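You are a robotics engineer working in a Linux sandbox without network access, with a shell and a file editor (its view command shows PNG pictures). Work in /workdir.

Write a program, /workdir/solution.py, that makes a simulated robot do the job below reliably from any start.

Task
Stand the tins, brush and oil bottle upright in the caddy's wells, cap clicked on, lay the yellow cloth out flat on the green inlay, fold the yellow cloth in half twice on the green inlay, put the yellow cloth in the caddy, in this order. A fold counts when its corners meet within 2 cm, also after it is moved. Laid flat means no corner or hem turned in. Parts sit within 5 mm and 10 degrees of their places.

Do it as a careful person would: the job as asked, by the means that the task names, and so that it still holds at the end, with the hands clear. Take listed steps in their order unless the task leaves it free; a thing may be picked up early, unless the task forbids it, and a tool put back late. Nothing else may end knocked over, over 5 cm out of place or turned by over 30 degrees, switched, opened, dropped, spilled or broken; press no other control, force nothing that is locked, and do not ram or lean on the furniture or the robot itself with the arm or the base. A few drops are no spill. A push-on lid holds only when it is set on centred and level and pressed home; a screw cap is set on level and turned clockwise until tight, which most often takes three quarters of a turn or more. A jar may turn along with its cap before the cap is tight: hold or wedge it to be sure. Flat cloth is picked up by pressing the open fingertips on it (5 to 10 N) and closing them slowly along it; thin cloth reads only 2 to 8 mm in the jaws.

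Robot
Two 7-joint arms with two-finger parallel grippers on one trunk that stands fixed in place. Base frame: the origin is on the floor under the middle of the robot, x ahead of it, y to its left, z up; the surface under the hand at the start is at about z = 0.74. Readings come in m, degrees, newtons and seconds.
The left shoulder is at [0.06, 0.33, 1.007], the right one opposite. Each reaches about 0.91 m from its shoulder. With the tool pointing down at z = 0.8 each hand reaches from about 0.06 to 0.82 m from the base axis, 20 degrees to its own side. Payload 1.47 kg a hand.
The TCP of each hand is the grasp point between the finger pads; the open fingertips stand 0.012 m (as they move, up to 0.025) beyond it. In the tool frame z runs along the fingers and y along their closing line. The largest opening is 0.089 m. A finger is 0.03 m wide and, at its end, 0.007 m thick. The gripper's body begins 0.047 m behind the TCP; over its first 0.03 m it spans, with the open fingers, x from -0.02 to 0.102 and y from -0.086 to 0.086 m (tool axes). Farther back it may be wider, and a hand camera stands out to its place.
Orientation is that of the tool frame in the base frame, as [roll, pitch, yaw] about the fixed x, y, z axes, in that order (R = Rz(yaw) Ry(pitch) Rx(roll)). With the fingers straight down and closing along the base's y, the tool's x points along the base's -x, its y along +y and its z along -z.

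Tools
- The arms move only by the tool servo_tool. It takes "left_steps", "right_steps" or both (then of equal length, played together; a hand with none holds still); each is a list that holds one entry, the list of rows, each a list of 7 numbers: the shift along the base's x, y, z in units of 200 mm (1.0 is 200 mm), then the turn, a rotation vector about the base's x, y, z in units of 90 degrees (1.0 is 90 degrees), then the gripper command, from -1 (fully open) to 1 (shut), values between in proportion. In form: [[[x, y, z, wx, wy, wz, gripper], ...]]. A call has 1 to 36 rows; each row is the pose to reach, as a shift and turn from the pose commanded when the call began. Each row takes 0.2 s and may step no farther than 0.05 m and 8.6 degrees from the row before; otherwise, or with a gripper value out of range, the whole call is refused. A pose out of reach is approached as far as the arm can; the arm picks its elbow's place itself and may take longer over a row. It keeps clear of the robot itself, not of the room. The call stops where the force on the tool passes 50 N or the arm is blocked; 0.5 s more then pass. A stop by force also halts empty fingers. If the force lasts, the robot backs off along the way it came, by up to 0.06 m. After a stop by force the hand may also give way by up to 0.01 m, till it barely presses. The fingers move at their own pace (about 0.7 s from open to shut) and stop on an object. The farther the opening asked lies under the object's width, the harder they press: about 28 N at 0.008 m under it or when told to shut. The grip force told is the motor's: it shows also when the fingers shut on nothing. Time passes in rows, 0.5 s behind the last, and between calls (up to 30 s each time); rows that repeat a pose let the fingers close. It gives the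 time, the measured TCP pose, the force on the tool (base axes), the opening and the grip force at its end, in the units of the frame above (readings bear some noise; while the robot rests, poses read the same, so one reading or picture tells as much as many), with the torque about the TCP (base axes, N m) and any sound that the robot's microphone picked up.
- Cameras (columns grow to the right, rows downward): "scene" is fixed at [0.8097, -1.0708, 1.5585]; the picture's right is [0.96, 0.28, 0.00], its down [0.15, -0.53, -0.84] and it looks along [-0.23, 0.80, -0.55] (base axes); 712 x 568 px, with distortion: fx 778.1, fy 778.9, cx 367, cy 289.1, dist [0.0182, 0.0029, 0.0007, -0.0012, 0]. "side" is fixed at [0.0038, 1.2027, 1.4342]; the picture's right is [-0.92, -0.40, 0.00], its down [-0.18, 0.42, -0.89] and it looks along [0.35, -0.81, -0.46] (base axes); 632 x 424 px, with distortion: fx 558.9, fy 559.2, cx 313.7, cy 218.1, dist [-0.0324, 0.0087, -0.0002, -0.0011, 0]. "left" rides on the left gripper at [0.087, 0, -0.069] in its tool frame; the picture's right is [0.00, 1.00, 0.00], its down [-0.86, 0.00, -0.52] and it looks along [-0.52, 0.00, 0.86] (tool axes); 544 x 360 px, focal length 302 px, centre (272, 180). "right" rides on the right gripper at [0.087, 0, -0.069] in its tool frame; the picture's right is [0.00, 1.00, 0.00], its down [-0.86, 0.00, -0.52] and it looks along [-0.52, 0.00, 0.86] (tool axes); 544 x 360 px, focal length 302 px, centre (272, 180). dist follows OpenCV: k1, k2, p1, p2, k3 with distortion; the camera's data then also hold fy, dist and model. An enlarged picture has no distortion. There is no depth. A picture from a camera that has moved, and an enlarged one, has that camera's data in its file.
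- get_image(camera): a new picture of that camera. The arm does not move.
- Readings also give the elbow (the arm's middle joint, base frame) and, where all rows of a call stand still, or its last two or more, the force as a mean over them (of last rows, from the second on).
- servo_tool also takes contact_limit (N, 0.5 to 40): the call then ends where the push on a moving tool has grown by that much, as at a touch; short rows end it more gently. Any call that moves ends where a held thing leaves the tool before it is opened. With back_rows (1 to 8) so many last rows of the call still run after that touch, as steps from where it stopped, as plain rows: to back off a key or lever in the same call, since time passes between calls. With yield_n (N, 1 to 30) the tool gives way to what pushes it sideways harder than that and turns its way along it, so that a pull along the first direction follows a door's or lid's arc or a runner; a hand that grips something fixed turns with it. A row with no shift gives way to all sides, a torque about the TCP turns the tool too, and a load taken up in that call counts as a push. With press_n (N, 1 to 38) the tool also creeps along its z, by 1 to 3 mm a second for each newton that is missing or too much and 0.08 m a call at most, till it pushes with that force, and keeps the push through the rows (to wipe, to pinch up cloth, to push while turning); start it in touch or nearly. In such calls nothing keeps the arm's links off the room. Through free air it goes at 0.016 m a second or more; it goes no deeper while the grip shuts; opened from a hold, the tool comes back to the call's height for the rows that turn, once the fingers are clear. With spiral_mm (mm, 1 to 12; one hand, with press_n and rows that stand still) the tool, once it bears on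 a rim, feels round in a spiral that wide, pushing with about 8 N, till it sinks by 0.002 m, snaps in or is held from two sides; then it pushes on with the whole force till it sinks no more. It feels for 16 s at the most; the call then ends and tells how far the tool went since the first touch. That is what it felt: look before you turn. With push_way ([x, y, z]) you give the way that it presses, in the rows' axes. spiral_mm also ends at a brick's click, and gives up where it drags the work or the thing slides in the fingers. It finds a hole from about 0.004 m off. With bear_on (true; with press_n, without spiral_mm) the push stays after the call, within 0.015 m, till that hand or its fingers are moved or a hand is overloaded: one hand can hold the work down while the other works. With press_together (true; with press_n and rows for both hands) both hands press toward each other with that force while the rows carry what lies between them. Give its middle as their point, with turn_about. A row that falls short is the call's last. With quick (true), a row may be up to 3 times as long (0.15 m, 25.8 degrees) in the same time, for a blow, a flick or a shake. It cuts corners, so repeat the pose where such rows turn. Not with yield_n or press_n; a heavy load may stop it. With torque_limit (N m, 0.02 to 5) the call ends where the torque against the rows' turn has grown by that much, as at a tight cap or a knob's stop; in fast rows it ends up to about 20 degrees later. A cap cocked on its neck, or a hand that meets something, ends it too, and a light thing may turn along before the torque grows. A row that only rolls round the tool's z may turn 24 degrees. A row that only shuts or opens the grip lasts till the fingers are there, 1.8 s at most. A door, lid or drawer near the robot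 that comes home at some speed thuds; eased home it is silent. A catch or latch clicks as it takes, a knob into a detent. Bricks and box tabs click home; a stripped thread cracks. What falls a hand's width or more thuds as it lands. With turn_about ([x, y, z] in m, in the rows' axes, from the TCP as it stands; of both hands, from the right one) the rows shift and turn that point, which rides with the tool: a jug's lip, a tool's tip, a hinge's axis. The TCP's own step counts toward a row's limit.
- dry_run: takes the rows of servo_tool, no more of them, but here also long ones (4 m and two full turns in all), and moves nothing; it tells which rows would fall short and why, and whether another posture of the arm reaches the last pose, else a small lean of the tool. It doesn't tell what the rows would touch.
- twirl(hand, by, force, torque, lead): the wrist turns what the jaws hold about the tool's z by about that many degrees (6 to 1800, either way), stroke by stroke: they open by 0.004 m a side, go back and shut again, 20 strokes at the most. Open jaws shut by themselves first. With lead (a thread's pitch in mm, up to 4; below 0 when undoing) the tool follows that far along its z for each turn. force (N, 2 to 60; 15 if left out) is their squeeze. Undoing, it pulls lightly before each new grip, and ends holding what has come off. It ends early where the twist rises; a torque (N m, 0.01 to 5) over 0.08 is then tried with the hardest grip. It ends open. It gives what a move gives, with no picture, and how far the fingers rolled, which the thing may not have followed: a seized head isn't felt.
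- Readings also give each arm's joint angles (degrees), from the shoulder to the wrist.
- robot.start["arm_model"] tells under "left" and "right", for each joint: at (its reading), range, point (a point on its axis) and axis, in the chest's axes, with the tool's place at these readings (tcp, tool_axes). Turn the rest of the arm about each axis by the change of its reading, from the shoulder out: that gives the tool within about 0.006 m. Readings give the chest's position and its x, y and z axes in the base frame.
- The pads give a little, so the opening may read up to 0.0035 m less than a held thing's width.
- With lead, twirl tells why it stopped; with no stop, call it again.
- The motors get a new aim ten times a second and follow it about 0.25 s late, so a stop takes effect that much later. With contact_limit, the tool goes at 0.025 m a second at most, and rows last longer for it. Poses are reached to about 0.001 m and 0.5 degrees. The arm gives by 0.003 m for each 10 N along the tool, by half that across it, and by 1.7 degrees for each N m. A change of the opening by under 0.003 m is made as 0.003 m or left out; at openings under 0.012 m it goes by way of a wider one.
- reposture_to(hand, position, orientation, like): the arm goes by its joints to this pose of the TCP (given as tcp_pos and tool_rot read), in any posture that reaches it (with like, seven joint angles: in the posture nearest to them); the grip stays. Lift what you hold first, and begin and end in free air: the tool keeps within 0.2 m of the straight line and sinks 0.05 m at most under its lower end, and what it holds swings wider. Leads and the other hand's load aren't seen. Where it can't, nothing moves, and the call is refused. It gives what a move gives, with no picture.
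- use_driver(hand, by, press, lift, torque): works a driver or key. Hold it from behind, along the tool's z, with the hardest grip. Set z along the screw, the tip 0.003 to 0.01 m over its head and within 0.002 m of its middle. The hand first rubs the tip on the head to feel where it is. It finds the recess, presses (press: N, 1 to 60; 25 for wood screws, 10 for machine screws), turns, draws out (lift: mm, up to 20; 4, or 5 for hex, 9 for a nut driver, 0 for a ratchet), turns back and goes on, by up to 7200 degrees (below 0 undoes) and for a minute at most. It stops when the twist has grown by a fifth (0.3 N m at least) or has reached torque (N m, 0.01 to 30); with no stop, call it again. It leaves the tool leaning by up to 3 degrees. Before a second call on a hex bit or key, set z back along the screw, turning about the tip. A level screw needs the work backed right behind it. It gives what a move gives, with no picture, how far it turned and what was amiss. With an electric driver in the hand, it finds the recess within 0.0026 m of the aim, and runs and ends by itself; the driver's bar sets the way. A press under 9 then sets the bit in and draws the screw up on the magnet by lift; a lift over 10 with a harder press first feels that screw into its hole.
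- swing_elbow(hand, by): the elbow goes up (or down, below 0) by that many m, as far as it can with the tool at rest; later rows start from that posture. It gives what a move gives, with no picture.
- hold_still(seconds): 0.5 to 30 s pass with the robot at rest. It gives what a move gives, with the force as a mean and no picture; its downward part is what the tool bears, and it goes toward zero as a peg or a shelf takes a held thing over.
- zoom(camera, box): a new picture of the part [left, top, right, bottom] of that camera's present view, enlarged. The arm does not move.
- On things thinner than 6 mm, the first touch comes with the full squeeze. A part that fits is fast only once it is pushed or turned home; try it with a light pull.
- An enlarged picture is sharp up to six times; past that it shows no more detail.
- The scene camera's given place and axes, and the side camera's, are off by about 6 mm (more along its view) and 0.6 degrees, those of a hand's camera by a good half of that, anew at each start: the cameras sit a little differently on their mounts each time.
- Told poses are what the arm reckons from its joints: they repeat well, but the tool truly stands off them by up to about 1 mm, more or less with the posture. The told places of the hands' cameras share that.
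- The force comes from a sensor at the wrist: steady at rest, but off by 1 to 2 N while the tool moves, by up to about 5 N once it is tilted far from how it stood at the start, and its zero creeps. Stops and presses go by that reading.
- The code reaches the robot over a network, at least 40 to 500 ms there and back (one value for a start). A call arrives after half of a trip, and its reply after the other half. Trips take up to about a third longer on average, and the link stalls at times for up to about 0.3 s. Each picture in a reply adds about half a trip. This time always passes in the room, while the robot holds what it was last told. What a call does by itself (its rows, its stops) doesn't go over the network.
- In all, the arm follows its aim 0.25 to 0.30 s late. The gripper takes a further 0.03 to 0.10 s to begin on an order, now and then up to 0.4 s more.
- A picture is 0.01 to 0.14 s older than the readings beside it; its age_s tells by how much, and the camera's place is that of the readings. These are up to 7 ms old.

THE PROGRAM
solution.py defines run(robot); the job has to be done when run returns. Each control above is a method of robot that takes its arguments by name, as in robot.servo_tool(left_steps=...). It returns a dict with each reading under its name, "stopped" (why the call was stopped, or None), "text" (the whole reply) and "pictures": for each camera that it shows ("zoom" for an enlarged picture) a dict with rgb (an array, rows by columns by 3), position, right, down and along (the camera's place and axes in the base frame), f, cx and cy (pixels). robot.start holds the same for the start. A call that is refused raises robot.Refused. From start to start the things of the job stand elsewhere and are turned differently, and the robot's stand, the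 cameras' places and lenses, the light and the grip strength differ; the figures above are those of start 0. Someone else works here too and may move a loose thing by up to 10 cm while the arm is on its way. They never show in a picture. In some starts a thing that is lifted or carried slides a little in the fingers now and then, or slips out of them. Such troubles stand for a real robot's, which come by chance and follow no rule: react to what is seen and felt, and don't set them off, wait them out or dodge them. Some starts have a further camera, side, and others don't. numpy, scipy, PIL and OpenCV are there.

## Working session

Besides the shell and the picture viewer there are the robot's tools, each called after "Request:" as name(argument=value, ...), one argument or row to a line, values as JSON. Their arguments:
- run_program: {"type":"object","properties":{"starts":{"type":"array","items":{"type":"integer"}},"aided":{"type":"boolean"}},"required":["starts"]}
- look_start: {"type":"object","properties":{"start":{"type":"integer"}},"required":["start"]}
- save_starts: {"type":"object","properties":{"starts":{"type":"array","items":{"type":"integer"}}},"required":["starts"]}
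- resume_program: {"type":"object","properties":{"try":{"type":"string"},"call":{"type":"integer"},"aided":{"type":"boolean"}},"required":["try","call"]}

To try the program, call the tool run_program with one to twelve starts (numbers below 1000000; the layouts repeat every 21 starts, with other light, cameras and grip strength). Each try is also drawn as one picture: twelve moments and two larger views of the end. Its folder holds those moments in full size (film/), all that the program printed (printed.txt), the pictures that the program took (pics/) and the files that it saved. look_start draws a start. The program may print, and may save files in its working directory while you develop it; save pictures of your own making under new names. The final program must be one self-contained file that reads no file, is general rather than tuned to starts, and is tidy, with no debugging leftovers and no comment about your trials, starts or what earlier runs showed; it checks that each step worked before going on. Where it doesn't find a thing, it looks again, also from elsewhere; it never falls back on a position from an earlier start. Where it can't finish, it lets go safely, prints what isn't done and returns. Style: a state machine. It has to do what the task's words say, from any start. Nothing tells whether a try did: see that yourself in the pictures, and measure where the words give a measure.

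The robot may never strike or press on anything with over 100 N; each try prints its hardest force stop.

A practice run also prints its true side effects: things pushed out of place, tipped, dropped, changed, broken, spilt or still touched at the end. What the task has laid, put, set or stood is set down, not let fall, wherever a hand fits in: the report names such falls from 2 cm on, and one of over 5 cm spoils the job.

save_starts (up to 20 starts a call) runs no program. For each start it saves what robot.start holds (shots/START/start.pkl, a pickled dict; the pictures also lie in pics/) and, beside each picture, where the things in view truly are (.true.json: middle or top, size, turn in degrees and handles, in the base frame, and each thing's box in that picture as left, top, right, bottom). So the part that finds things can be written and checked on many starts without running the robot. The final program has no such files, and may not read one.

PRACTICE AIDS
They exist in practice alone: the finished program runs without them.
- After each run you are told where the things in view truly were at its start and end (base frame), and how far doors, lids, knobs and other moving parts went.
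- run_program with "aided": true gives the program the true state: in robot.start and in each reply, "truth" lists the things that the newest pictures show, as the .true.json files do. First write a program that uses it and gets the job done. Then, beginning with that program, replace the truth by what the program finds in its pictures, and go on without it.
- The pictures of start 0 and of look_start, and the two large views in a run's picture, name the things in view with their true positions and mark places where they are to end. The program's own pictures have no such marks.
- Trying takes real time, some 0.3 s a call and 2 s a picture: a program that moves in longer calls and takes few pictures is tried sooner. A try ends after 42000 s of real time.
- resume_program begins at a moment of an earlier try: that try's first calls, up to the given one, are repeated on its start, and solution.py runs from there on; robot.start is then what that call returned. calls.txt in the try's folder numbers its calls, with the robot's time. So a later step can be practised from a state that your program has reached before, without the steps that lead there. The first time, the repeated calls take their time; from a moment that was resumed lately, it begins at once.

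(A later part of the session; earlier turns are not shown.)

```bash
cd /workdir; cat src/75_pincher.py; cat src/90_job.py
```

```text
# ----------------------------------------------------------------------------
# Looking at the cloth, pinching it and letting it go
# ----------------------------------------------------------------------------

# Where the cloth is pinched, the azimuth along which the jaws had best close, and from how wide.
Pinch = collections.namedtuple("Pinch", "point way opening")
DOWN = [0, 0, -1]


def pinching(pinch, level, face, lean):
    """The pose whose fingertips rest on both sides of the pinch's point."""
    q = pose((0, 0, 0), face, lean, pinch.opening)
    heel = -PAD * np.clip(lean / 8, -1, 1)
    q[:3] = at(pinch.point, level) - axes(q) @ [heel, 0, tip_length(pinch.opening)]
    q[:2] -= 0.008 * np.clip(lean / 15, -1, 1) * heading(face)
    return q


def swept_spheres(q):
    """The hand, with the points that its fingertips pass as they shut."""
    centres, radii = hand_spheres(q)
    swept = tip_of(q) + np.array(list(itertools.product((-PAD, PAD), np.linspace(-q[6] / 2, q[6] / 2, 9), [0]))) @ axes(q).T
    return np.vstack([centres, swept]), np.pad(radii, (0, len(swept)))


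def resting(hand, q, level, by=(0.0, 0.0), opening=0.0):
    """The pose with its tips shifted, and its lowest point at a level."""
    q = moved(by_tip(hand, at(tip_of(q)[:2] + by, level + 0.003), q[3], q[4:6]), opening=opening)
    return moved(q, UP * (level - lowest(q)))


class Hold:
    """The poses in which both hands have the cloth, to be carried about as one."""

    def __init__(self, poses, table):
        self.poses, self.table = poses, table
        left, right = (tip_of(poses[h])[:2] for h in HANDS)
        self.middle, self.span, self.line = (left + right) / 2, norm(left - right), 90 + wrap(azimuth(left - right) - 90)

    def at(self, xy, height, line=90.0, back=0.0):
        """The poses with their middle over xy, the left hand at the azimuth `line` from the right one,
        and the fingers leaned back toward the cloth that they draw."""
        turn = line - self.line
        spin, half = turning(np.radians(turn) * UP)[:2, :2], heading(line) * self.span / 2
        return {h: by_tip(h, at(xy + SIDE[h] * half, self.table + height), q[3] + turn, spin @ q[4:6] + back * heading(line + 90))
                for h, q in self.poses.items()}

    def straighten(self, xy, height):
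        """Takes as much lean out of the hands as they can do without, side by side over xy."""
        leaning = self.poses
        for share in np.linspace(0, 1, 5):
            self.poses = {h: pose(q, q[3], share * q[4:6], q[6]) for h, q in leaning.items()}
            if arms_gap(*self.at(xy, height).values()) > 0.03:
                break

    def lifting(self, xy, height):
        """The stations that lift the cloth and turn it on the way to xy, till the hands stand abreast."""
        first = min(height, 0.15)
        return [self.at(self.middle + share * (xy - self.middle), first + share * (height - first),
                        self.line + share * (90 - self.line)) for share in np.linspace(0, 1, 6)]


class Pincher:
    def __init__(self, scout):
        self.scout, self.arms, self.eyes, self.room = scout, scout.arms, scout.eyes, scout.room
        self.inlay = None

    def overview(self, xy):
        view = self.scout.view_of("left", at(xy, self.room.table), 0.48, (0, -8, -16, -24), (0,))
        if view is None:
            raise Trouble("the left hand cannot look at the inlay")
        return view

    def find_inlay(self):
        for x, y in ((-0.09, 0.3), (-0.15, 0.2), (0.0, 0.35)):
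            self.inlay = Inlay.find(self.overview(self.room.caddy.top[:2] + (x, y)), self.room.table)
            if self.inlay:
                caddy = self.room.caddy
                self.inlay.right = max(self.inlay.right, *(caddy.point(*caddy.HALF * (s, 1))[1] + 0.005 for s in (-1, 1)))
                log('   inlay', self.inlay.near, self.inlay.right, self.inlay.left, len(self.inlay.others), self.room.caddy.top, self.room.caddy.yaw, self.eyes.correction['left'].tolist())  #DBG
                return
        raise Trouble("the inlay was not found")

    def look(self):
        """The cloth as it lies now, from as many places as it takes to see all of it."""
        inlay, level = self.inlay, self.room.table + 0.002
        plan = Plan((inlay.near - 0.1, inlay.right - 0.3), (inlay.near + 0.62, inlay.right + 0.6), 0.001)
        spots = np.array([(0.17, 0.18), (0.05, 0.18), (0.3, 0.18), (0.2, -0.02), (0.2, 0.38)]) + (inlay.near, inlay.right)
        self.scout.travel({"left": viewing(at(spots[0], level), 0.48), "right": Scout.PARKED["right"]})
        views = []
        for spot in spots:
            views.append(self.overview(spot))
            sheet = Sheet.find(views, plan, level)
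            if sheet and sheet.whole:
                break
        if sheet is None:
            raise Trouble("the cloth was not found")
        if len(views) == 1:
            low, high = sheet.border.min(0) - 0.015, sheet.border.max(0) + 0.015
            views.insert(0, self.eyes.zoom("left", views[0], np.array([at(low, level), at(high, level)])))
            sheet = Sheet.find(views, plan, level) or sheet
        logsheet(self, sheet, views)  #DBG
        return sheet

    def trails(self):
        """Whether the scene camera shows cloth at the table's edge."""
        inlay, view = self.inlay, self.eyes.look("scene")
        strip = Plan((inlay.near - 0.05, inlay.right - 0.02), (inlay.near + 0.005, inlay.left + 0.02), 0.004)
        return cloth_coloured(strip.lay(view, self.room.table)[0] * (view.grey.mean() / view.grey)).sum() > 12

    def wrists_clear(self, poses):
        return all(norm(q[4:6]) < 50 and self.room.clearance(*wrist_spheres(h, q)) > 0.01 for h, q in poses.items())

    def stances(self, hand, pinch, turn=0.0, offs=(0,)):
        """Poses for a pinch with their costs, cheapest first; the hand has to be free to turn on by `turn`."""
        found, out, caddy = [], outward(hand, pinch.point), self.room.caddy
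        level = caddy.tray()[2] if caddy.over_tray(at(pinch.point, 0)) else self.room.table
        for off, side in itertools.product(offs, (90, -90)):
            face = out + wrap(pinch.way + off + side - out)
            for lean in range(-24, 49, 6):
                q = pinching(pinch, level, face, lean)
                if abs(face - out) < 160 and abs(face + turn - out) < 155 and in_reach(hand, q) and self.wrists_clear({hand: q}):
                    centres, radii = swept_spheres(moved(q, 0.004 * UP))
                    if min(self.room.clearance(centres, radii), self.inlay.clearance(centres, radii)) > 0.0035:
                        found.append((abs(off) / 25 + abs(lean) / 30 + (lean / 40) ** 2 + abs(face + turn / 2 - out) / 300, q))
        return sorted(found, key=lambda f: f[0])[:30]

    def holds_for(self, pinches, xy, height, offs=(0,)):
        """The handiest holds at two pinches, {hand: pinch}, that can be lifted to over xy: [(cost, hold)]."""
        turn = wrap(90 - azimuth(pinches["left"].point - pinches["right"].point))
        options = [[(cost, q, arm_spheres(h, q)) for cost, q in self.stances(h, pinches[h], turn, offs)] for h in HANDS]
        found = []
        for (a, left, first), (b, right, second) in sorted(itertools.product(*options), key=lambda o: o[0][0] + o[1][0])[:150]:
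            hold = Hold({"left": left, "right": right}, self.room.table)
            gap = gap_between(first, second)
            if gap > 0.015 and all(abs(left[3] - h.poses["left"][3]) + abs(right[3] - h.poses["right"][3]) > 40 for _, h in found):
                gap = min([gap] + [arms_gap(*poses.values()) for poses in hold.lifting(xy, height)])
                found += [(a + b + 20 * max(0, 0.04 - gap), hold)] * (gap > 0.01)
            if len(found) == 3:
                break
        return found

    def approach(self, poses, onward=()):
        """Brings the hands to just over poses, each from its own side, if the arms can go there and onward."""
        over = {h: moved(q, 0.03 * UP) for h, q in poses.items()}
        aside = {h: drawn_in(h, moved(q, (-0.04, 0.1 * SIDE[h], 0.1))) for h, q in over.items()}
        for via in (None, aside):
            way = self.scout.way_to(over, via=via)
            apart = len(poses) == 1 or all(arms_gap(station["left"], station["right"]) > 0.012 for station in way)
            if apart and self.arms.can_follow(by_hand(way + [poses, *onward])):
                self.arms.go(by_hand(way))
                return True
        return False

    def load(self, hand):
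        """The force on a hand, and the torque about its fingertips."""
        q, force = self.arms.pose(hand), self.arms.force(hand)
        return np.array([force, self.arms.read(hand, "ft_torque") - np.cross(tip_of(q) - q[:3], force)])

    def press(self, poses, force):
        """Comes down from just over poses and presses on the cloth, rocking each hand until both of its
        fingertips bear alike. Returns the reading that stands for the force."""
        arms = self.arms
        arms.go({h: [moved(q, 0.013 * UP)] for h, q in poses.items()}, step=0.012)
        idle = {h: self.load(h) for h in poses}
        reading = float(np.clip(force + np.mean([load[0, 2] for load in idle.values()]), 2, 30))
        rock = {h: np.zeros(7) for h in poses}
        arms.move({h: [moved(q, 0.005 * UP)] for h, q in poses.items()})
        for _ in range(7):
            arms.move({h: [arms.pose(h) + rock[h]] * 4 for h in poses}, press_n=reading, push_way=DOWN)
            even = True
            for h, q in poses.items():
                push, torque = self.load(h) - idle[h]
                line, lever = unit(axes(q)[:2, 1]), q[6] / 2 + 0.0035
                uneven = across(torque) @ line / (force * lever)
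                rock[h][4:6] = line * np.clip(uneven, -1, 1) * 0.9
                even &= push[2] > 0.6 * force and (abs(uneven) < 0.15 or q[6] == 0)
                log('   press', h, round(push[2], 1), round(uneven, 2), arms.pose(h)[4:6].round(2))  #DBG
            if even:
                break
        return reading

    def holds(self, hand):
        return 0.0007 < self.arms.width(hand) < 0.02 and self.arms.opening[hand] < 0.001

    def nip(self, poses, force, inward=None):
        """Presses the open fingertips on the cloth and shuts them slowly, and once more where the cloth has
        given way and left them slack. A hand that has a way inward keeps that finger still, and sweeps the
        cloth's edge toward it with the other. Returns the reading that stands for the force."""
        arms = self.arms
        drift = {h: at(inward[h], 0) * q[6] / 2 if inward else np.zeros(3) for h, q in poses.items()}
        reading = self.press(poses, force)
        arms.move({h: [moved(arms.pose(h), share * drift[h], opening=q[6] * (1 - share)) for share in (*np.linspace(0, 1, 9), 1, 1)]
                   for h, q in poses.items()}, press_n=reading, push_way=DOWN)
        for _ in range(3):
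            slack = [h for h in poses if arms.read(h, "finger_force") < 16]
            if slack:
                log('   SLACK', [(arms.width(h), float(arms.read(h, "finger_force"))) for h in slack])  #DBG
                arms.move({h: [moved(arms.pose(h), opening=opening) for opening in (0.007, 0.0, 0.0)] for h in slack})
        log('   NIP', force, [arms.width(h) for h in poses])  #DBG
        return reading

    def unpinch(self, poses, reading):
        """Opens the pressing fingertips again, which draws the cloth out flat, and lifts them off it."""
        arms = self.arms
        arms.move({h: [moved(arms.pose(h), opening=share * q[6]) for share in (0.25, 0.5, 0.75, 1, 1, 1)]
                   for h, q in poses.items()}, press_n=reading, push_way=DOWN)
        arms.move({h: [moved(arms.pose(h), 0.008 * UP)] for h in poses})

    def lift(self, hands, height):
        """Lifts the pinched cloth a little and tells whether all hands hold it."""
        arms = self.arms
        arms.move({h: [arms.pose(h)] * 3 for h in hands}, press_n=3, push_way=DOWN)
        arms.go({h: [moved(arms.pose(h), share * height * UP) for share in (0.4, 1)] for h in hands})
        log('   PINCH', 0.0, [arms.width(h) for h in hands], [arms.pose(h)[3:].round(3).tolist() for h in hands])  #DBG
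        return all(self.holds(h) for h in hands)

    def pinch(self, poses, force, inward=None, lift=0.025):
        self.nip(poses, force, inward)
        return self.lift(poses, lift)

    def carry(self, stations, **options):
        self.arms.go(by_hand(stations), **options)
        if not all(self.holds(h) for h in stations[0]):
            raise Trouble("the cloth has slipped out")

    def lowered(self, poses, height):
        return {h: resting(h, q, self.room.table + height) for h, q in poses.items()}

    def let_go(self, hands, level, stroke=(0.0, 0.0)):
        """Opens the jaws, strokes the pinched bit down with their tips at a level, and lifts them."""
        arms, ways = self.arms, {}
        for h in hands:
            q = arms.pose(h)
            way = [resting(h, q, level, share * np.array(stroke), 0.02) for share in (0.33, 0.67, 1)]
            ways[h] = way + [moved(way[-1], 0.05 * UP)]
        arms.move({h: [moved(arms.pose(h), opening=0.014)] for h in hands})
        arms.move(ways)

    def set_down(self, hands=HANDS):
        """Lowers what the hands hold onto the inlay, where they are, and lets go."""
        self.arms.move(by_hand([self.lowered({h: self.arms.pose(h) for h in hands}, 0.012)]), step=0.02, contact_limit=8)
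        self.let_go(hands, min(lowest(self.arms.pose(h)) for h in hands))

    def bring_back(self):
        """Draws cloth that one hand or both still hold over the inlay and sets it down there."""
        arms, inlay = self.arms, self.inlay
        hands = [h for h in HANDS if self.holds(h)]
        if hands:
            if len(hands) == 1:
                self.scout.park(*(h for h in HANDS if h not in hands))
            middle = np.mean([tip_of(arms.pose(h)) for h in hands], axis=0)
            spot = np.array([inlay.near + 0.28, inlay.middle(SHORT), self.room.table + 0.09])
            lift = UP * max(0, spot[2] - middle[2])
            arms.move({h: [by_tip(h, tip_of(arms.pose(h)) + by, arms.pose(h)[3], arms.pose(h)[4:6]) for by in (lift, spot - middle)]
                       for h in hands}, step=0.03)
            self.set_down(hands)


# ----------------------------------------------------------------------------
# The job, as a state machine: each state does one step, checks it and names the next state
# ----------------------------------------------------------------------------

class Job:
    SETBACKS, TAKES, ROUNDS = 9, 14, 45
    MISFIT = {1: 0.016, 2: 0.022}

    def __init__(self, robot):
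        self.arms, self.room = Arms(robot), Room()
        self.scout = Scout(self.arms, Eyes(self.arms), self.room)
        self.stower, self.folder = Stower(self.scout), Folder(self.scout)
        self.setbacks, self.takes, self.tries = (collections.Counter() for _ in range(3))
        self.part = self.held = self.sheet = None
        self.clicked = self.done = False
        self.folds = self.rounds = 0
        self.areas = []

    def run(self):
        state = self.get_ready
        while state:
            log('=====', state.__name__, self.part and self.part.name, _N[0])  #DBG
            self.tries[state] += 1
            try:
                state = state()
            except Trouble as trouble:
                state = self.recover(trouble)

    def recover(self, trouble):
        """Empties the hands and takes the job up again by looking, unless this step has failed too often."""
        print(f"Setback: {trouble}")
        log('TROUBLE', trouble)  #DBG
        self.setbacks[self.part] += 1
        try:
            for hand in HANDS:
                self.arms.unlock(hand)
            if self.stower.holds():
                self.stower.put_back()
            elif self.stower.route:
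                self.stower.let_go()
            elif self.folder.inlay:
                self.folder.bring_back()
        except Trouble as more:
            print(f"Setback: {more}")
        if self.setbacks[self.part] > self.SETBACKS:
            return self.finish
        if self.setbacks[None] % 3 == 2:
            self.folds = 0
        if self.room.caddy is None:
            return self.get_ready
        if self.part:
            return self.search_part
        return self.look_at_cloth if self.folder.inlay else self.find_inlay

    def get_ready(self):
        self.scout.travel({"left": Scout.PARKED["left"], "right": viewing((0.5, -0.27, self.room.table), 0.48, 90)})
        self.scout.measure_caddy()
        return self.next_part

    # The tins, the brush, the bottle and its cap

    def next_part(self):
        self.part = next((shape for shape in PARTS if shape not in self.room.stowed), None)
        if self.part is None:
            return self.find_inlay
        return self.locate_part if self.part in self.room.places else self.search_part

    def search_part(self):
        self.stower.survey(self.part)
        return self.locate_part

    def locate_part(self):
        if not self.stower.locate(self.part):
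            raise Trouble(f"the {self.part.name} or a thing near it is not where it was seen")
        (centre, axis), goal = self.room.places[self.part], self.room.goal(self.part)
        return self.check_part if norm(centre - goal[0]) < 0.004 and axis[2] > 0.98 else self.take_part

    def take_part(self):
        self.takes[self.part] += 1
        if self.takes[self.part] > self.TAKES:
            return self.finish
        self.stower.plan(self.part)
        self.held = self.stower.pick(self.part)
        return self.carry_part

    def carry_part(self):
        self.stower.carry(self.part)
        self.held = self.stower.regard_held(self.part, self.held)
        return self.put_part

    def put_part(self):
        goal = self.stower.route.goal
        self.stower.put(self.part, self.held, goal)
        return self.locate_part if self.room.caddy.over_tray(goal[0]) else self.check_part

    def check_part(self):
        if not self.stower.is_home(self.part):
            self.scout.measure_caddy()
            if not self.stower.is_home(self.part, (-25, 20)):
                raise Trouble(f"the {self.part.name} does not stand in its place")
        if self.part is CAP and not self.clicked:
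            return self.click_cap
        self.room.stowed.append(self.part)
        return self.next_part

    def click_cap(self):
        self.clicked = self.stower.press_cap()
        if not self.clicked:
            raise Trouble("the cap was not heard to click")
        return self.check_part

    # The cloth

    def find_inlay(self):
        self.scout.park("right")
        self.scout.calibrate_left()
        self.folder.find_inlay()
        return self.look_at_cloth

    def look_at_cloth(self):
        """Checks the last step on the cloth, and goes back as far as is needed if it did not work."""
        sheet = self.sheet = self.folder.look()
        while self.folds and sheet.misfit(self.folds) > self.MISFIT[self.folds]:
            self.folds -= 1
        if self.rounds > self.ROUNDS:
            return self.finish
        if self.folds == 2 and self.room.caddy.over_tray(at(sheet.middle, 0)):
            return self.check_cloth
        if self.folds == 2:
            return self.stow_cloth if self.tries[self.press_cloth] else self.press_cloth
        return self.fold_cloth_again if self.folds == 1 else self.judge_cloth

    def judge_cloth(self):
        """What the unfolded cloth needs to lie flat and square on the inlay."""
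        sheet, overhang = self.sheet, self.folder.inlay.overhang(self.sheet.border)
        laid_out = sheet.area > 0.96 * LONG * SHORT and sheet.length() > sheet.width()
        if not self.tries[self.settle_cloth] and (overhang[0] > 0.018 or laid_out and overhang.max() > 0.002):
            return self.settle_cloth
        if laid_out and sheet.flat and overhang.max() < 0.008:
            self.areas = []
            if self.folder.creased["far"] and self.folder.turned_over:
                return self.square_cloth if abs(sheet.skew) > 0.003 and self.tries[self.square_cloth] < 2 else self.fold_cloth
            if not self.folder.creased["near"] and self.tries[self.crease_cloth] < 2:
                return self.crease_cloth
        return self.spread_cloth

    def spread_cloth(self):
        """Lays the cloth out anew: by two corners, or by one where it lies doubled or gets no more open."""
        self.rounds += 1
        self.tries.clear()
        self.areas.append(self.sheet.area / (LONG * SHORT))
        stuck = len(self.areas) > 3 and np.ptp(self.areas[-3:]) < 0.04 and self.areas[-1] < 0.92
        if stuck or self.sheet.doubled or len(self.areas) > 10:
            self.areas = []
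            self.folder.shake_out(self.sheet)
        else:
            self.folder.spread(self.sheet)
        return self.look_at_cloth

    def settle_cloth(self):
        self.folder.settle(self.sheet)
        return self.look_at_cloth

    def crease_cloth(self):
        self.folder.crease(self.sheet)
        return self.look_at_cloth

    def square_cloth(self):
        self.folder.square(self.sheet)
        return self.look_at_cloth

    def pinch_force(self, state):
        """A light press, under which the layers stay together; a firmer one each time that it has not held."""
        self.rounds += self.tries[state] > 1
        return min(3 + 1.5 * self.tries[state], 10)

    def fold_cloth(self):
        self.folds = 1
        self.folder.fold_first(self.sheet, self.pinch_force(self.fold_cloth) + 1)
        return self.look_at_cloth

    def fold_cloth_again(self):
        self.folds = 2
        self.folder.fold_second(self.sheet, self.pinch_force(self.fold_cloth_again))
        return self.look_at_cloth

    def press_cloth(self):
        self.folder.press_corners(self.sheet)
        return self.look_at_cloth

    def stow_cloth(self):
        self.scout.park("left")
        if not self.scout.caddy_stands(self.folder.view_tray()):
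            self.scout.measure_caddy()
            return self.look_at_cloth
        self.folder.stow(self.sheet, self.pinch_force(self.stow_cloth) + 0.5)
        return self.check_cloth

    def check_cloth(self):
        sheet = self.folder.in_tray()
        self.done = sheet is not None and sheet.misfit(2) < self.MISFIT[2]
        self.folds = 0
        return self.finish if self.done else self.look_at_cloth

    def finish(self):
        """Clears the hands and tells what is left undone."""
        with contextlib.suppress(Trouble):
            self.scout.park(*HANDS)
        undone = [f"the {shape.name} is not in its place" for shape in PARTS if shape not in self.room.stowed]
        undone += ["the cloth is not folded and in the caddy"] * (not self.done)
        print("Not done: " + "; ".join(undone) + "." if undone else "The job is done.")


def run(robot):
    truth0(robot)  #DBG
    Job(robot).run()
```

```bash
cd /workdir; cat src/10_motion.py; cat src/70_cloth.py
```

```text
import collections
import contextlib
import functools
import itertools

import cv2
import numpy as np
from scipy import ndimage
from scipy.spatial.transform import Rotation

# ----------------------------------------------------------------------------
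# Geometry of the robot
#
# A hand pose is the vector [x, y, z, face, lean_x, lean_y, opening]: the TCP,
# the azimuth of the camera's side of the hand, the lean of the fingers from
# straight down (degrees, toward where they point) and the jaws' opening.
# ----------------------------------------------------------------------------

HANDS = ("left", "right")
SIDE = {"left": 1, "right": -1}
SHOULDER = {h: np.array([0.06, 0.33 * SIDE[h], 1.007]) for h in HANDS}
WIDE = 0.089
PAD = 0.0147
REACH = 0.632
UP = np.array([0.0, 0.0, 1.0])
CAMERA_MOUNT = np.array([0.087, 0.0, -0.069])


class Trouble(Exception):
    """A step did not work out; the state machine decides what comes next."""


def norm(v):
    return float(np.linalg.norm(v))


def unit(v):
    v = np.asarray(v, float)
    return v / (np.linalg.norm(v) + 1e-12)


def heading(degrees):
    return np.array([np.cos(np.radians(degrees)), np.sin(np.radians(degrees))])


def azimuth(v):
    return float(np.degrees(np.arctan2(v[1], v[0])))


def wrap(degrees, period=360.0):
    return (degrees + period / 2) % period - period / 2


def across(v):
    return np.array([-v[1], v[0]])


def at(xy, z):
    return np.array([xy[0], xy[1], z], float)


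def pose(p, face=0.0, lean=(0.0, 0.0), opening=WIDE):
    """A hand pose. A single number as lean tips the fingers toward the camera's side."""
    if np.isscalar(lean):
        lean = lean * heading(face)
    return np.array([p[0], p[1], p[2], face, lean[0], lean[1], opening], float)


def moved(q, by=(0.0, 0.0, 0.0), z=None, opening=None):
    q = np.array(q, float)
    q[:3] += by
    if z is not None:
        q[2] = z
    if opening is not None:
        q[6] = opening
    return q


def lean_matrix(lean):
    return Rotation.from_rotvec([lean[1], -lean[0], 0.0], degrees=True).as_matrix()


def axes(q):
    """The tool's axes (columns) in the base frame."""
    c, s = heading(q[3])
    return lean_matrix(q[4:6]) @ np.array([[c, s, 0.0], [s, -c, 0.0], [0.0, 0.0, -1.0]])


def face_and_lean(frame, near):
    z = frame[:, 2]
    lean = unit(z[:2]) * np.degrees(np.arccos(np.clip(-z[2], -1, 1)))
    face = azimuth(lean_matrix(lean).T @ frame[:, 0])
    return near + wrap(face - near), lean


def outward(hand, p):
    return azimuth(np.asarray(p)[:2] - SHOULDER[hand][:2])


def wrist(hand, q):
    z = axes(q)[:, 2]
    flange = q[:3] - 0.247 * z
    d = at(heading(outward(hand, flange)), -0.15)
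    return flange - 0.076 * unit(d - (d @ z) * z)


def in_reach(hand, q):
    return (norm(wrist(hand, q) - SHOULDER[hand]) < REACH
            and abs(q[3] - outward(hand, q)) < 160)


def drawn_in(hand, q):
    """The pose, brought toward the shoulder as far as is needed to reach it."""
    excess = norm(wrist(hand, q) - SHOULDER[hand]) - REACH + 0.01
    return moved(q, at(-max(excess, 0) * heading(outward(hand, q)), 0))


def tip_length(opening):
    """How far the fingertips stand beyond the TCP."""
    return 0.025 - 0.0131 * ((opening - 0.017) / 0.072) ** 2


def tip_of(q):
    return q[:3] + tip_length(q[6]) * axes(q)[:, 2]


def by_tip(hand, tip, face, lean=(0.0, 0.0)):
    """The pose that has the shut fingertips at a point, leaned on away from the shoulder until it is in reach."""
    q = pose(tip, face, lean, 0.0)
    while True:
        q[:3] = tip - tip_length(0.0) * axes(q)[:, 2]
        if norm(wrist(hand, q) - SHOULDER[hand]) < REACH - 0.004 or norm(q[4:6]) > 80:
            return q
        q[4:6] += heading(outward(hand, tip))


@functools.lru_cache(maxsize=256)
def hand_model(opening):
    """Spheres (x, y, z, radius in the tool's axes) that trace the fingers and cover the rest of the hand."""
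    half, tip = opening / 2, tip_length(opening)
    parts = []
    for s in (-1, 1):
        for back, thick in ((0, 0.007), (0.011, 0.01), (0.023, 0.013), (0.036, 0.016)):
            parts += [(x, s * (half + y), tip - back, 0) for x in (-PAD, -PAD / 2, 0, PAD / 2, PAD) for y in (0, thick)]
        parts += [(0, s * (half + 0.016), tip - 0.05, 0.016), (0, s * (half + 0.026), -0.062, 0.019),
                  (0, s * 0.022, -0.077, 0.03), (0, s * 0.015, -0.115, 0.04)]
    parts += [(0, 0, -z, 0.048) for z in (0.16, 0.2, 0.24, 0.28)]
    parts += [(*CAMERA_MOUNT, 0.02), (0.06, 0, -0.1, 0.014), (-0.053, 0, -0.112, 0.03)]
    return np.array(parts)


def hand_spheres(q):
    model = hand_model(round(q[6], 3))
    return q[:3] + model[:, :3] @ axes(q).T, model[:, 3]


def lowest(q):
    centres, radii = hand_spheres(q)
    return (centres[:, 2] - radii).min()


def strain(hand, q):
    """How awkward a pose is for the arm; infinite if it is out of reach."""
    if not in_reach(hand, q):
        return np.inf
    span = norm(wrist(hand, q) - SHOULDER[hand])
    back = -q[4:6] @ heading(outward(hand, q))
    return (max(0, span - 0.57) * 15 + max(0, 0.33 - span) * 15 + max(0, back) / 25
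            + max(0, abs(q[3] - outward(hand, q)) - 120) / 40)


def pose_of(hand, p, frame, opening):
    face, lean = face_and_lean(frame, outward(hand, p))
    return pose(p, face, lean, opening)


def wrist_spheres(hand, q):
    """The wrist, with the motor that stands out to one side of it or the other."""
    w = wrist(hand, q)
    side = unit(np.cross(axes(q)[:, 2], at(heading(outward(hand, w)), -0.15)))
    return w + np.outer((-0.11, 0.0, 0.11), side), np.array([0.045, 0.055, 0.045])


def arm_spheres(hand, q):
    """The hand and the forearm, with the elbow taken to be up."""
    centres, radii = hand_spheres(q)
    w = wrist(hand, q)
    span = min(norm(w - SHOULDER[hand]), 0.645)
    along = unit(w - SHOULDER[hand])
    a = (span ** 2 + 0.298 ** 2 - 0.351 ** 2) / (2 * span)
    elbow = SHOULDER[hand] + a * along + np.sqrt(max(0.298 ** 2 - a ** 2, 0)) * unit(UP - along[2] * along)
    forearm = np.linspace(w, elbow, 8)
    return np.vstack([centres, forearm]), np.concatenate([radii, np.full(8, 0.055)])


def gap_between(a, b):
    distance = np.linalg.norm(a[0][:, None] - b[0][None], axis=2)
    return float((distance - a[1][:, None] - b[1][None]).min())


def arms_gap(left, right):
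    return gap_between(arm_spheres("left", left), arm_spheres("right", right))


def by_hand(stations):
    """A list of {hand: pose} as {hand: [poses]}."""
    return {h: [poses[h] for poses in stations] for h in stations[0]}


class Arms:
    """Moves the hands along straight pieces between poses and keeps the last readings."""

    def __init__(self, robot):
        self.robot = robot
        self.readings = robot.start
        self.snaps = 0
        self.opening = {h: 0.0 if robot.start[h + "_finger_force"] > 4 else robot.start[h + "_width"]
                        for h in HANDS}

    def call(self, name, **arguments):
        try:
            reply = getattr(self.robot, name)(**arguments)
        except self.robot.Refused as refusal:
            raise Trouble(f"{name} was refused: {refusal}") from None
        if "left_tcp_pos" in reply:
            self.readings = reply
            self.snaps += any("heard" in line and "snap" in line for line in reply["text"].splitlines())
        return reply

    def read(self, hand, name):
        return np.array(self.readings[f"{hand}_{name}"], float)

    def width(self, hand):
        return float(self.read(hand, "width"))

    def force(self, hand):
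        return self.read(hand, "wrist_force")

    def frame(self, hand):
        return Rotation.from_euler("xyz", self.read(hand, "tool_rot"), degrees=True).as_matrix()

    def pose(self, hand):
        p = self.read(hand, "tcp_pos")
        roll = self.read(hand, "joint angles")[6]
        near = azimuth(p - self.read(hand, "elbow")) + SIDE[hand] * roll
        face, lean = face_and_lean(self.frame(hand), near)
        return pose(p, face, lean, self.opening[hand])

    def rows(self, ways, step, turn):
        """Cuts the ways of one or both hands into rows that they play together."""
        last = {h: self.pose(h) for h in ways}
        rows = {h: [] for h in ways}
        for goals in zip(*ways.values()):
            count = 1
            for h, q in zip(ways, goals):
                d = q - last[h]
                count = max(count, int(np.ceil(norm(d[:3]) / step)),
                            int(np.ceil((abs(d[3]) + norm(d[4:6])) / turn)))
            for h, q in zip(ways, goals):
                rows[h] += [last[h] + (q - last[h]) * k / count for k in range(1, count + 1)]
                last[h] = q
        return rows

    def steps(self, hand, rows):
        """The rows in the servo's units; each turn is told the way round that follows on from the last."""
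        p, frame = self.read(hand, "tcp_pos"), self.frame(hand)
        steps, last = [], np.zeros(3)
        for q in rows:
            turn = Rotation.from_matrix(axes(q) @ frame.T).as_rotvec(degrees=True)
            last = min(turn, turn - 360 * unit(turn), key=lambda t: norm(t - last))
            steps.append([float(v) for v in (*(q[:3] - p) / 0.2, *last / 90, np.clip(1 - 2 * q[6] / WIDE, -1, 1))])
        return [steps]

    def move(self, ways, step=0.045, turn=7.0, **options):
        """Plays ways ({hand: [poses]}); returns why it was stopped, or None."""
        rows = self.rows(ways, step, turn)
        total, done = len(next(iter(rows.values()))), 0
        while done < total:
            count = min(36, total - done)
            for h in rows:
                start = self.pose(h)
                swing = [abs(q[3] - start[3]) + norm(q[4:6] - start[4:6]) for q in rows[h][done:done + count]]
                count = min([count] + [max(k, 1) for k, s in enumerate(swing) if s > 125])
            part = {h: rows[h][done:done + count] for h in rows}
            reply = self.call("servo_tool", **{h + "_steps": self.steps(h, part[h]) for h in part}, **options)
            for h in part:
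                self.opening[h] = part[h][-1][6]
            done += count
            if reply["stopped"]:
                return reply["stopped"]
            if done < total and any(norm(self.read(h, "tcp_pos") - part[h][-1][:3]) > 0.004 for h in part):
                if any(norm(self.read(h, "tcp_pos") - part[h][-1][:3]) > 0.03 for h in part):
                    return "fell short"
                rows, done = self.rows({h: rows[h][done:] for h in rows}, step * 1.02, turn * 1.02), 0
                total = len(next(iter(rows.values())))
        return None

    def go(self, ways, slack=0.012, **options):
        """A move through free air that has to arrive."""
        stopped = self.move(ways, **options)
        for h, way in ways.items():
            q = self.pose(h)
            if norm(q[:3] - way[-1][:3]) > slack or norm(q[3:6] - way[-1][3:6]) > 8:
                raise Trouble(f"the {h} hand did not arrive ({stopped or 'out of reach'})")

    def can_follow(self, ways):
        """Whether the robot's own check finds all of the ways in reach."""
        for coarse in (1, 1.5, 2, 3):
            rows = self.rows(ways, 0.1 * coarse, 25 * coarse)
            if all(len(part) <= 36 for part in rows.values()):
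                break
        steps = {h + "_steps": self.steps(h, part[:36]) for h, part in rows.items()}
        return "every row is in reach" in self.call("dry_run", **steps)["text"]

    def shift(self, hand, by=(0.0, 0.0, 0.0), opening=None, **options):
        return self.move({hand: [moved(self.pose(hand), by, opening=opening)]}, **options)

    def reposture(self, hand, by=(0.0, 0.0, 0.0)):
        """Goes to a plain posture with the elbow up, and shifts the hand on the way."""
        joints = self.read(hand, "joint angles")
        log('   UNWIND', hand, joints)  #DBG
        with contextlib.suppress(Trouble):
            self.call("reposture_to", hand=hand, position=(self.read(hand, "tcp_pos") + by).tolist(),
                      orientation=self.read(hand, "tool_rot").tolist(), like=[0.0, -15.0, 0.0, 115.0, 0.0, *joints[5:].tolist()])
        log('   UNWOUND', hand, self.read(hand, "joint angles"))  #DBG

    def is_wound_up(self, hand):
        return np.abs(self.read(hand, "joint angles")[[0, 2]]).max() > 135

    def unlock(self, hand):
        """Bends an elbow that has been stretched past straight, which no straight move can do."""
        if self.read(hand, "joint angles")[3] < 25:
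            self.shift(hand, 0.06 * UP, step=0.01)
            self.reposture(hand, at(-0.07 * heading(outward(hand, self.pose(hand))), 0.05))


# ----------------------------------------------------------------------------
# Seeing the inlay and the cloth
# ----------------------------------------------------------------------------

LONG, SHORT = 0.412, 0.297
FARTHEST = 0.858
Corner = collections.namedtuple("Corner", "tip sides sharp")


def farthest(hand, y):
    """The greatest x at which a hand can work on the table, along the line y."""
    return SHOULDER[hand][0] + np.sqrt(FARTHEST ** 2 - (y - SHOULDER[hand][1]) ** 2)


def cloth_coloured(rgb):
    r, g, b, _ = shares(rgb)
    return (r - b > 0.22) & (r > g) & (r - g < 0.25)


class Inlay:
    """The green inlay: its corner nearest to the robot's right, and the lane on it that is free of other things."""

    def __init__(self, near, right, left, others):
        self.near, self.right, self.left, self.others = near, right, left, others

    @classmethod
    def find(cls, view, table):
        plan = Plan((0.15, -0.5), (1.1, 0.7), 0.002)
        points = plan.points(table)
        seen = view.sees(points)
        green, yellow = (view.sample(view.colours[name], points) > 0.5 for name in ("green", "yellow"))
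        found = pieces(opened(closed(green, 3), 4), 15000)
        if not found:
            return None
        edges = []
        for mask, valid in ((found[0], seen & ~yellow), (found[0].T, (seen & ~yellow).T)):
            first, lines = mask.argmax(0), np.arange(mask.shape[1])
            bordered = (first > 5) & valid[first - 5, lines]
            if bordered.sum() < 40:
                return None
            edges.append(np.percentile(first[bordered], 15) - 1.5)
        near, right = plan.place(edges)
        ahead, aside = points[..., 0] - near, points[..., 1] - right
        lane = (ahead > 0.01) & (ahead < 0.5) & (aside > SHORT) & (aside < 0.6)
        others = opened(lane & seen & ~found[0] & ~closed(yellow, 3), 6)
        return cls(near, right, points[others][:, 1].min(initial=right + 0.6), points[::6, ::6][others[::6, ::6]] + 0.012 * UP)

    def middle(self, span):
        """The y along which a cloth of this width is laid: well onto the inlay, as far as the right arm reaches."""
        handy = np.sqrt((FARTHEST - 0.015) ** 2 - (self.near + LONG - SHOULDER["right"][0]) ** 2) + SHOULDER["right"][1]
        return min(np.clip(handy, self.right + 0.02, self.right + 0.05) + span / 2, (self.right + self.left) / 2)

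    def overhang(self, points):
        """How far points lie beyond the lane's near, right and left border."""
        return np.array([self.near - points[:, 0].min(), self.right - points[:, 1].min(), points[:, 1].max() - self.left])

    def clearance(self, centres, radii):
        return gap_between((centres, radii), (self.others, np.full(len(self.others), 0.026))) if len(self.others) else 1.0


class Sheet:
    """The cloth as it is seen from above: its outline on the table, and the corners of that outline."""

    def __init__(self, plan, picture, mask, whole):
        self.plan, self.picture, self.mask, self.whole = plan, picture, mask, whole
        self.area = mask.sum() * plan.cell ** 2
        self.middle = plan.place(np.argwhere(mask).mean(0))
        border = ndimage.gaussian_filter1d(plan.place(outline(mask)), 1.5, axis=0, mode="wrap")
        run = np.concatenate([[0], np.cumsum(np.linalg.norm(np.roll(border, -1, 0) - border, axis=1))])
        marks = np.arange(0, run[-1], 0.001)
        self.border = np.stack([np.interp(marks, run[:-1], c, period=run[-1]) for c in border.T], 1)

    @classmethod
    def find(cls, views, plan, level):
        """The largest yellow patch; each picture fills in what those before it do not show."""
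        picture, seen = np.zeros((*plan.shape, 3), np.uint8), np.zeros(plan.shape, bool)
        for view in views:
            laid, valid = plan.lay(view, level)
            picture[valid & ~seen] = np.clip(laid * (view.grey.mean() / view.grey), 0, 255)[valid & ~seen]
            seen |= valid
        found = pieces(opened(cloth_coloured(picture) & seen, 1), 0.006 / plan.cell ** 2)
        if not found:
            return None
        mask = ndimage.binary_fill_holes(found[0])
        return cls(plan, picture, mask, not (mask & ~ndimage.binary_erosion(seen, iterations=5)).any())

    def corners(self):
        """The outline's outward bends; `sharp` (0 to 1) tells how much each is like one of the cloth's own."""
        border, found = self.border, []
        back, on = np.roll(border, 18, 0) - border, np.roll(border, -18, 0) - border
        cosine = (back * on).sum(1) / np.linalg.norm(back, axis=1) / np.linalg.norm(on, axis=1)
        outer = self.plan.value(self.mask, border + (back + on) / 3) > 0.5
        peaks = (cosine == ndimage.maximum_filter1d(cosine, 25, mode="wrap")) & (cosine > -0.88) & outer
        for k in np.flatnonzero(peaks):
            runs = [border[(k + s * np.arange(5, 27)) % len(border)] for s in (-1, 1)]
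            sides = np.array([unit(run[11:].mean(0) - run[:11].mean(0)) for run in runs])
            normals = np.array([across(side) for side in sides])
            feet = np.array([run.mean(0) for run in runs])
            tip = np.linalg.lstsq(normals, (normals * feet).sum(1), rcond=None)[0]
            angle = np.degrees(np.arccos(np.clip(sides[0] @ sides[1], -1, 1)))
            blunt = np.linalg.norm(border - tip, axis=1).min()
            sharp = ramp(angle, 120, 100) * ramp(angle, 20, 70) * ramp(blunt, 0.009, 0.004)
            found.append(self.squared(Corner(tip if blunt < 0.004 else border[k], sides, float(sharp))))
        return found

    def squared(self, corner):
        """A corner of the nearly open cloth that is only rounded off, taken as if it were whole."""
        k = np.argmin(np.linalg.norm(self.quad - corner.tip, axis=1))
        if corner.sharp < 0.8 and self.nearly_open and norm(self.quad[k] - corner.tip) < 0.019:
            return Corner(self.quad[k], np.array([unit(self.quad[(k + s) % 4] - self.quad[k]) for s in (-1, 1)]), 0.8)
        return corner

    def box(self):
        """The corners of the smallest rectangle round the outline: near right, near left, far left, far right."""
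        points = cv2.boxPoints(cv2.minAreaRect((1000 * self.border).astype(np.float32))) / 1000
        return np.array(sorted(points, key=lambda p: (225 + 45 - azimuth(p - points.mean(0))) % 360), float)

    def quad(self):
        """Like the box, but with each side laid along the outline."""
        sides = []
        for a, b in zip(self.box, np.roll(self.box, -1, 0)):
            share = (self.border - a) @ (b - a) / norm(b - a) ** 2
            depth = np.abs((self.border - a) @ across(unit(b - a)))
            points = self.border[(np.abs(share - 0.5) < 0.43) & (depth < 0.045)]
            if len(points) < 500 * norm(b - a):
                return self.box
            fit = cv2.fitLine((1000 * points).astype(np.float32), cv2.DIST_HUBER, 1.5, 0.01, 0.001).ravel()
            sides.append((*across(fit[:2]), across(fit[:2]) @ fit[2:] / 1000))
        return np.array([np.linalg.solve(pair[:, :2], pair[:, 2]) for pair in np.stack([np.roll(sides, 1, 0), sides], 1)])

    def point(self, ahead, aside):
        """A point by its shares of the way from the near side to the far one, and from the right to the left."""
        return np.array([(1 - ahead) * (1 - aside), (1 - ahead) * aside, ahead * aside, ahead * (1 - aside)]) @ self.quad

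    def length(self, aside=0.5):
        return norm(self.point(1, aside) - self.point(0, aside))

    def width(self, ahead=0.5):
        return norm(self.point(ahead, 1) - self.point(ahead, 0))

    def off_outline(self, xy):
        return float(np.linalg.norm(self.border - xy, axis=1).min())

    @property
    def nearly_open(self):
        return self.area > max(0.76 * LONG * SHORT, 0.93 * self.length() * self.width())

    def shortfalls(self):
        """How much is missing of the whole cloth's length and width, and at its corners beyond a mere curl."""
        return ([LONG - self.length(aside) for aside in (0.2, 0.8)] + [SHORT - self.width(ahead) for ahead in (0.3, 0.7)]
                + [self.off_outline(corner) - 0.005 for corner in self.quad])

    @property
    def flat(self):
        return self.area > 0.97 * LONG * SHORT and max(self.shortfalls()) < 0.0105

    @property
    def skew(self):
        """How far the far side stands to the left of the near one."""
        return (self.point(1, 0.5) - self.point(0, 0.5)) @ unit(self.point(0.5, 1) - self.point(0.5, 0))

    @property
    def doubled(self):
        """Whether it lies folded in even layers, which a pinch at its border would take together."""
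        size = sorted((self.length(), self.width()))
        halves = np.array([(LONG / 2, SHORT), (SHORT / 2, LONG), (SHORT / 2, LONG / 2)])
        return self.area > 0.88 * np.prod(size) and np.abs(halves - size).max(1).min() < 0.025

    @property
    def spine(self):
        """The middle of the twice folded cloth's long side that lies ahead or to the right, and the way from it inward."""
        ends = [(0.5, 0), (0.5, 1)] if self.length() > self.width() else [(1, 0.5), (0, 0.5)]
        return self.point(*ends[0]), unit(self.point(*ends[1]) - self.point(*ends[0]))

    def misfit(self, folds):
        """How far apart the corners are after one or two folds, by how much larger than due the cloth looks."""
        lengths, widths = ([side(share) for share in (0.1, 0.9)] for side in (self.length, self.width))
        if folds == 2 and lengths < widths:
            lengths, widths = widths, lengths
        length, width = LONG / 2 + 0.003, SHORT if folds == 1 else SHORT / 2 + 0.003
        along, aside = np.abs(np.subtract(lengths, length)).max(), np.abs(np.subtract(widths, width)).max()
        return np.hypot(2 * along, folds * aside) + (self.area < 0.93 * length * width)
```

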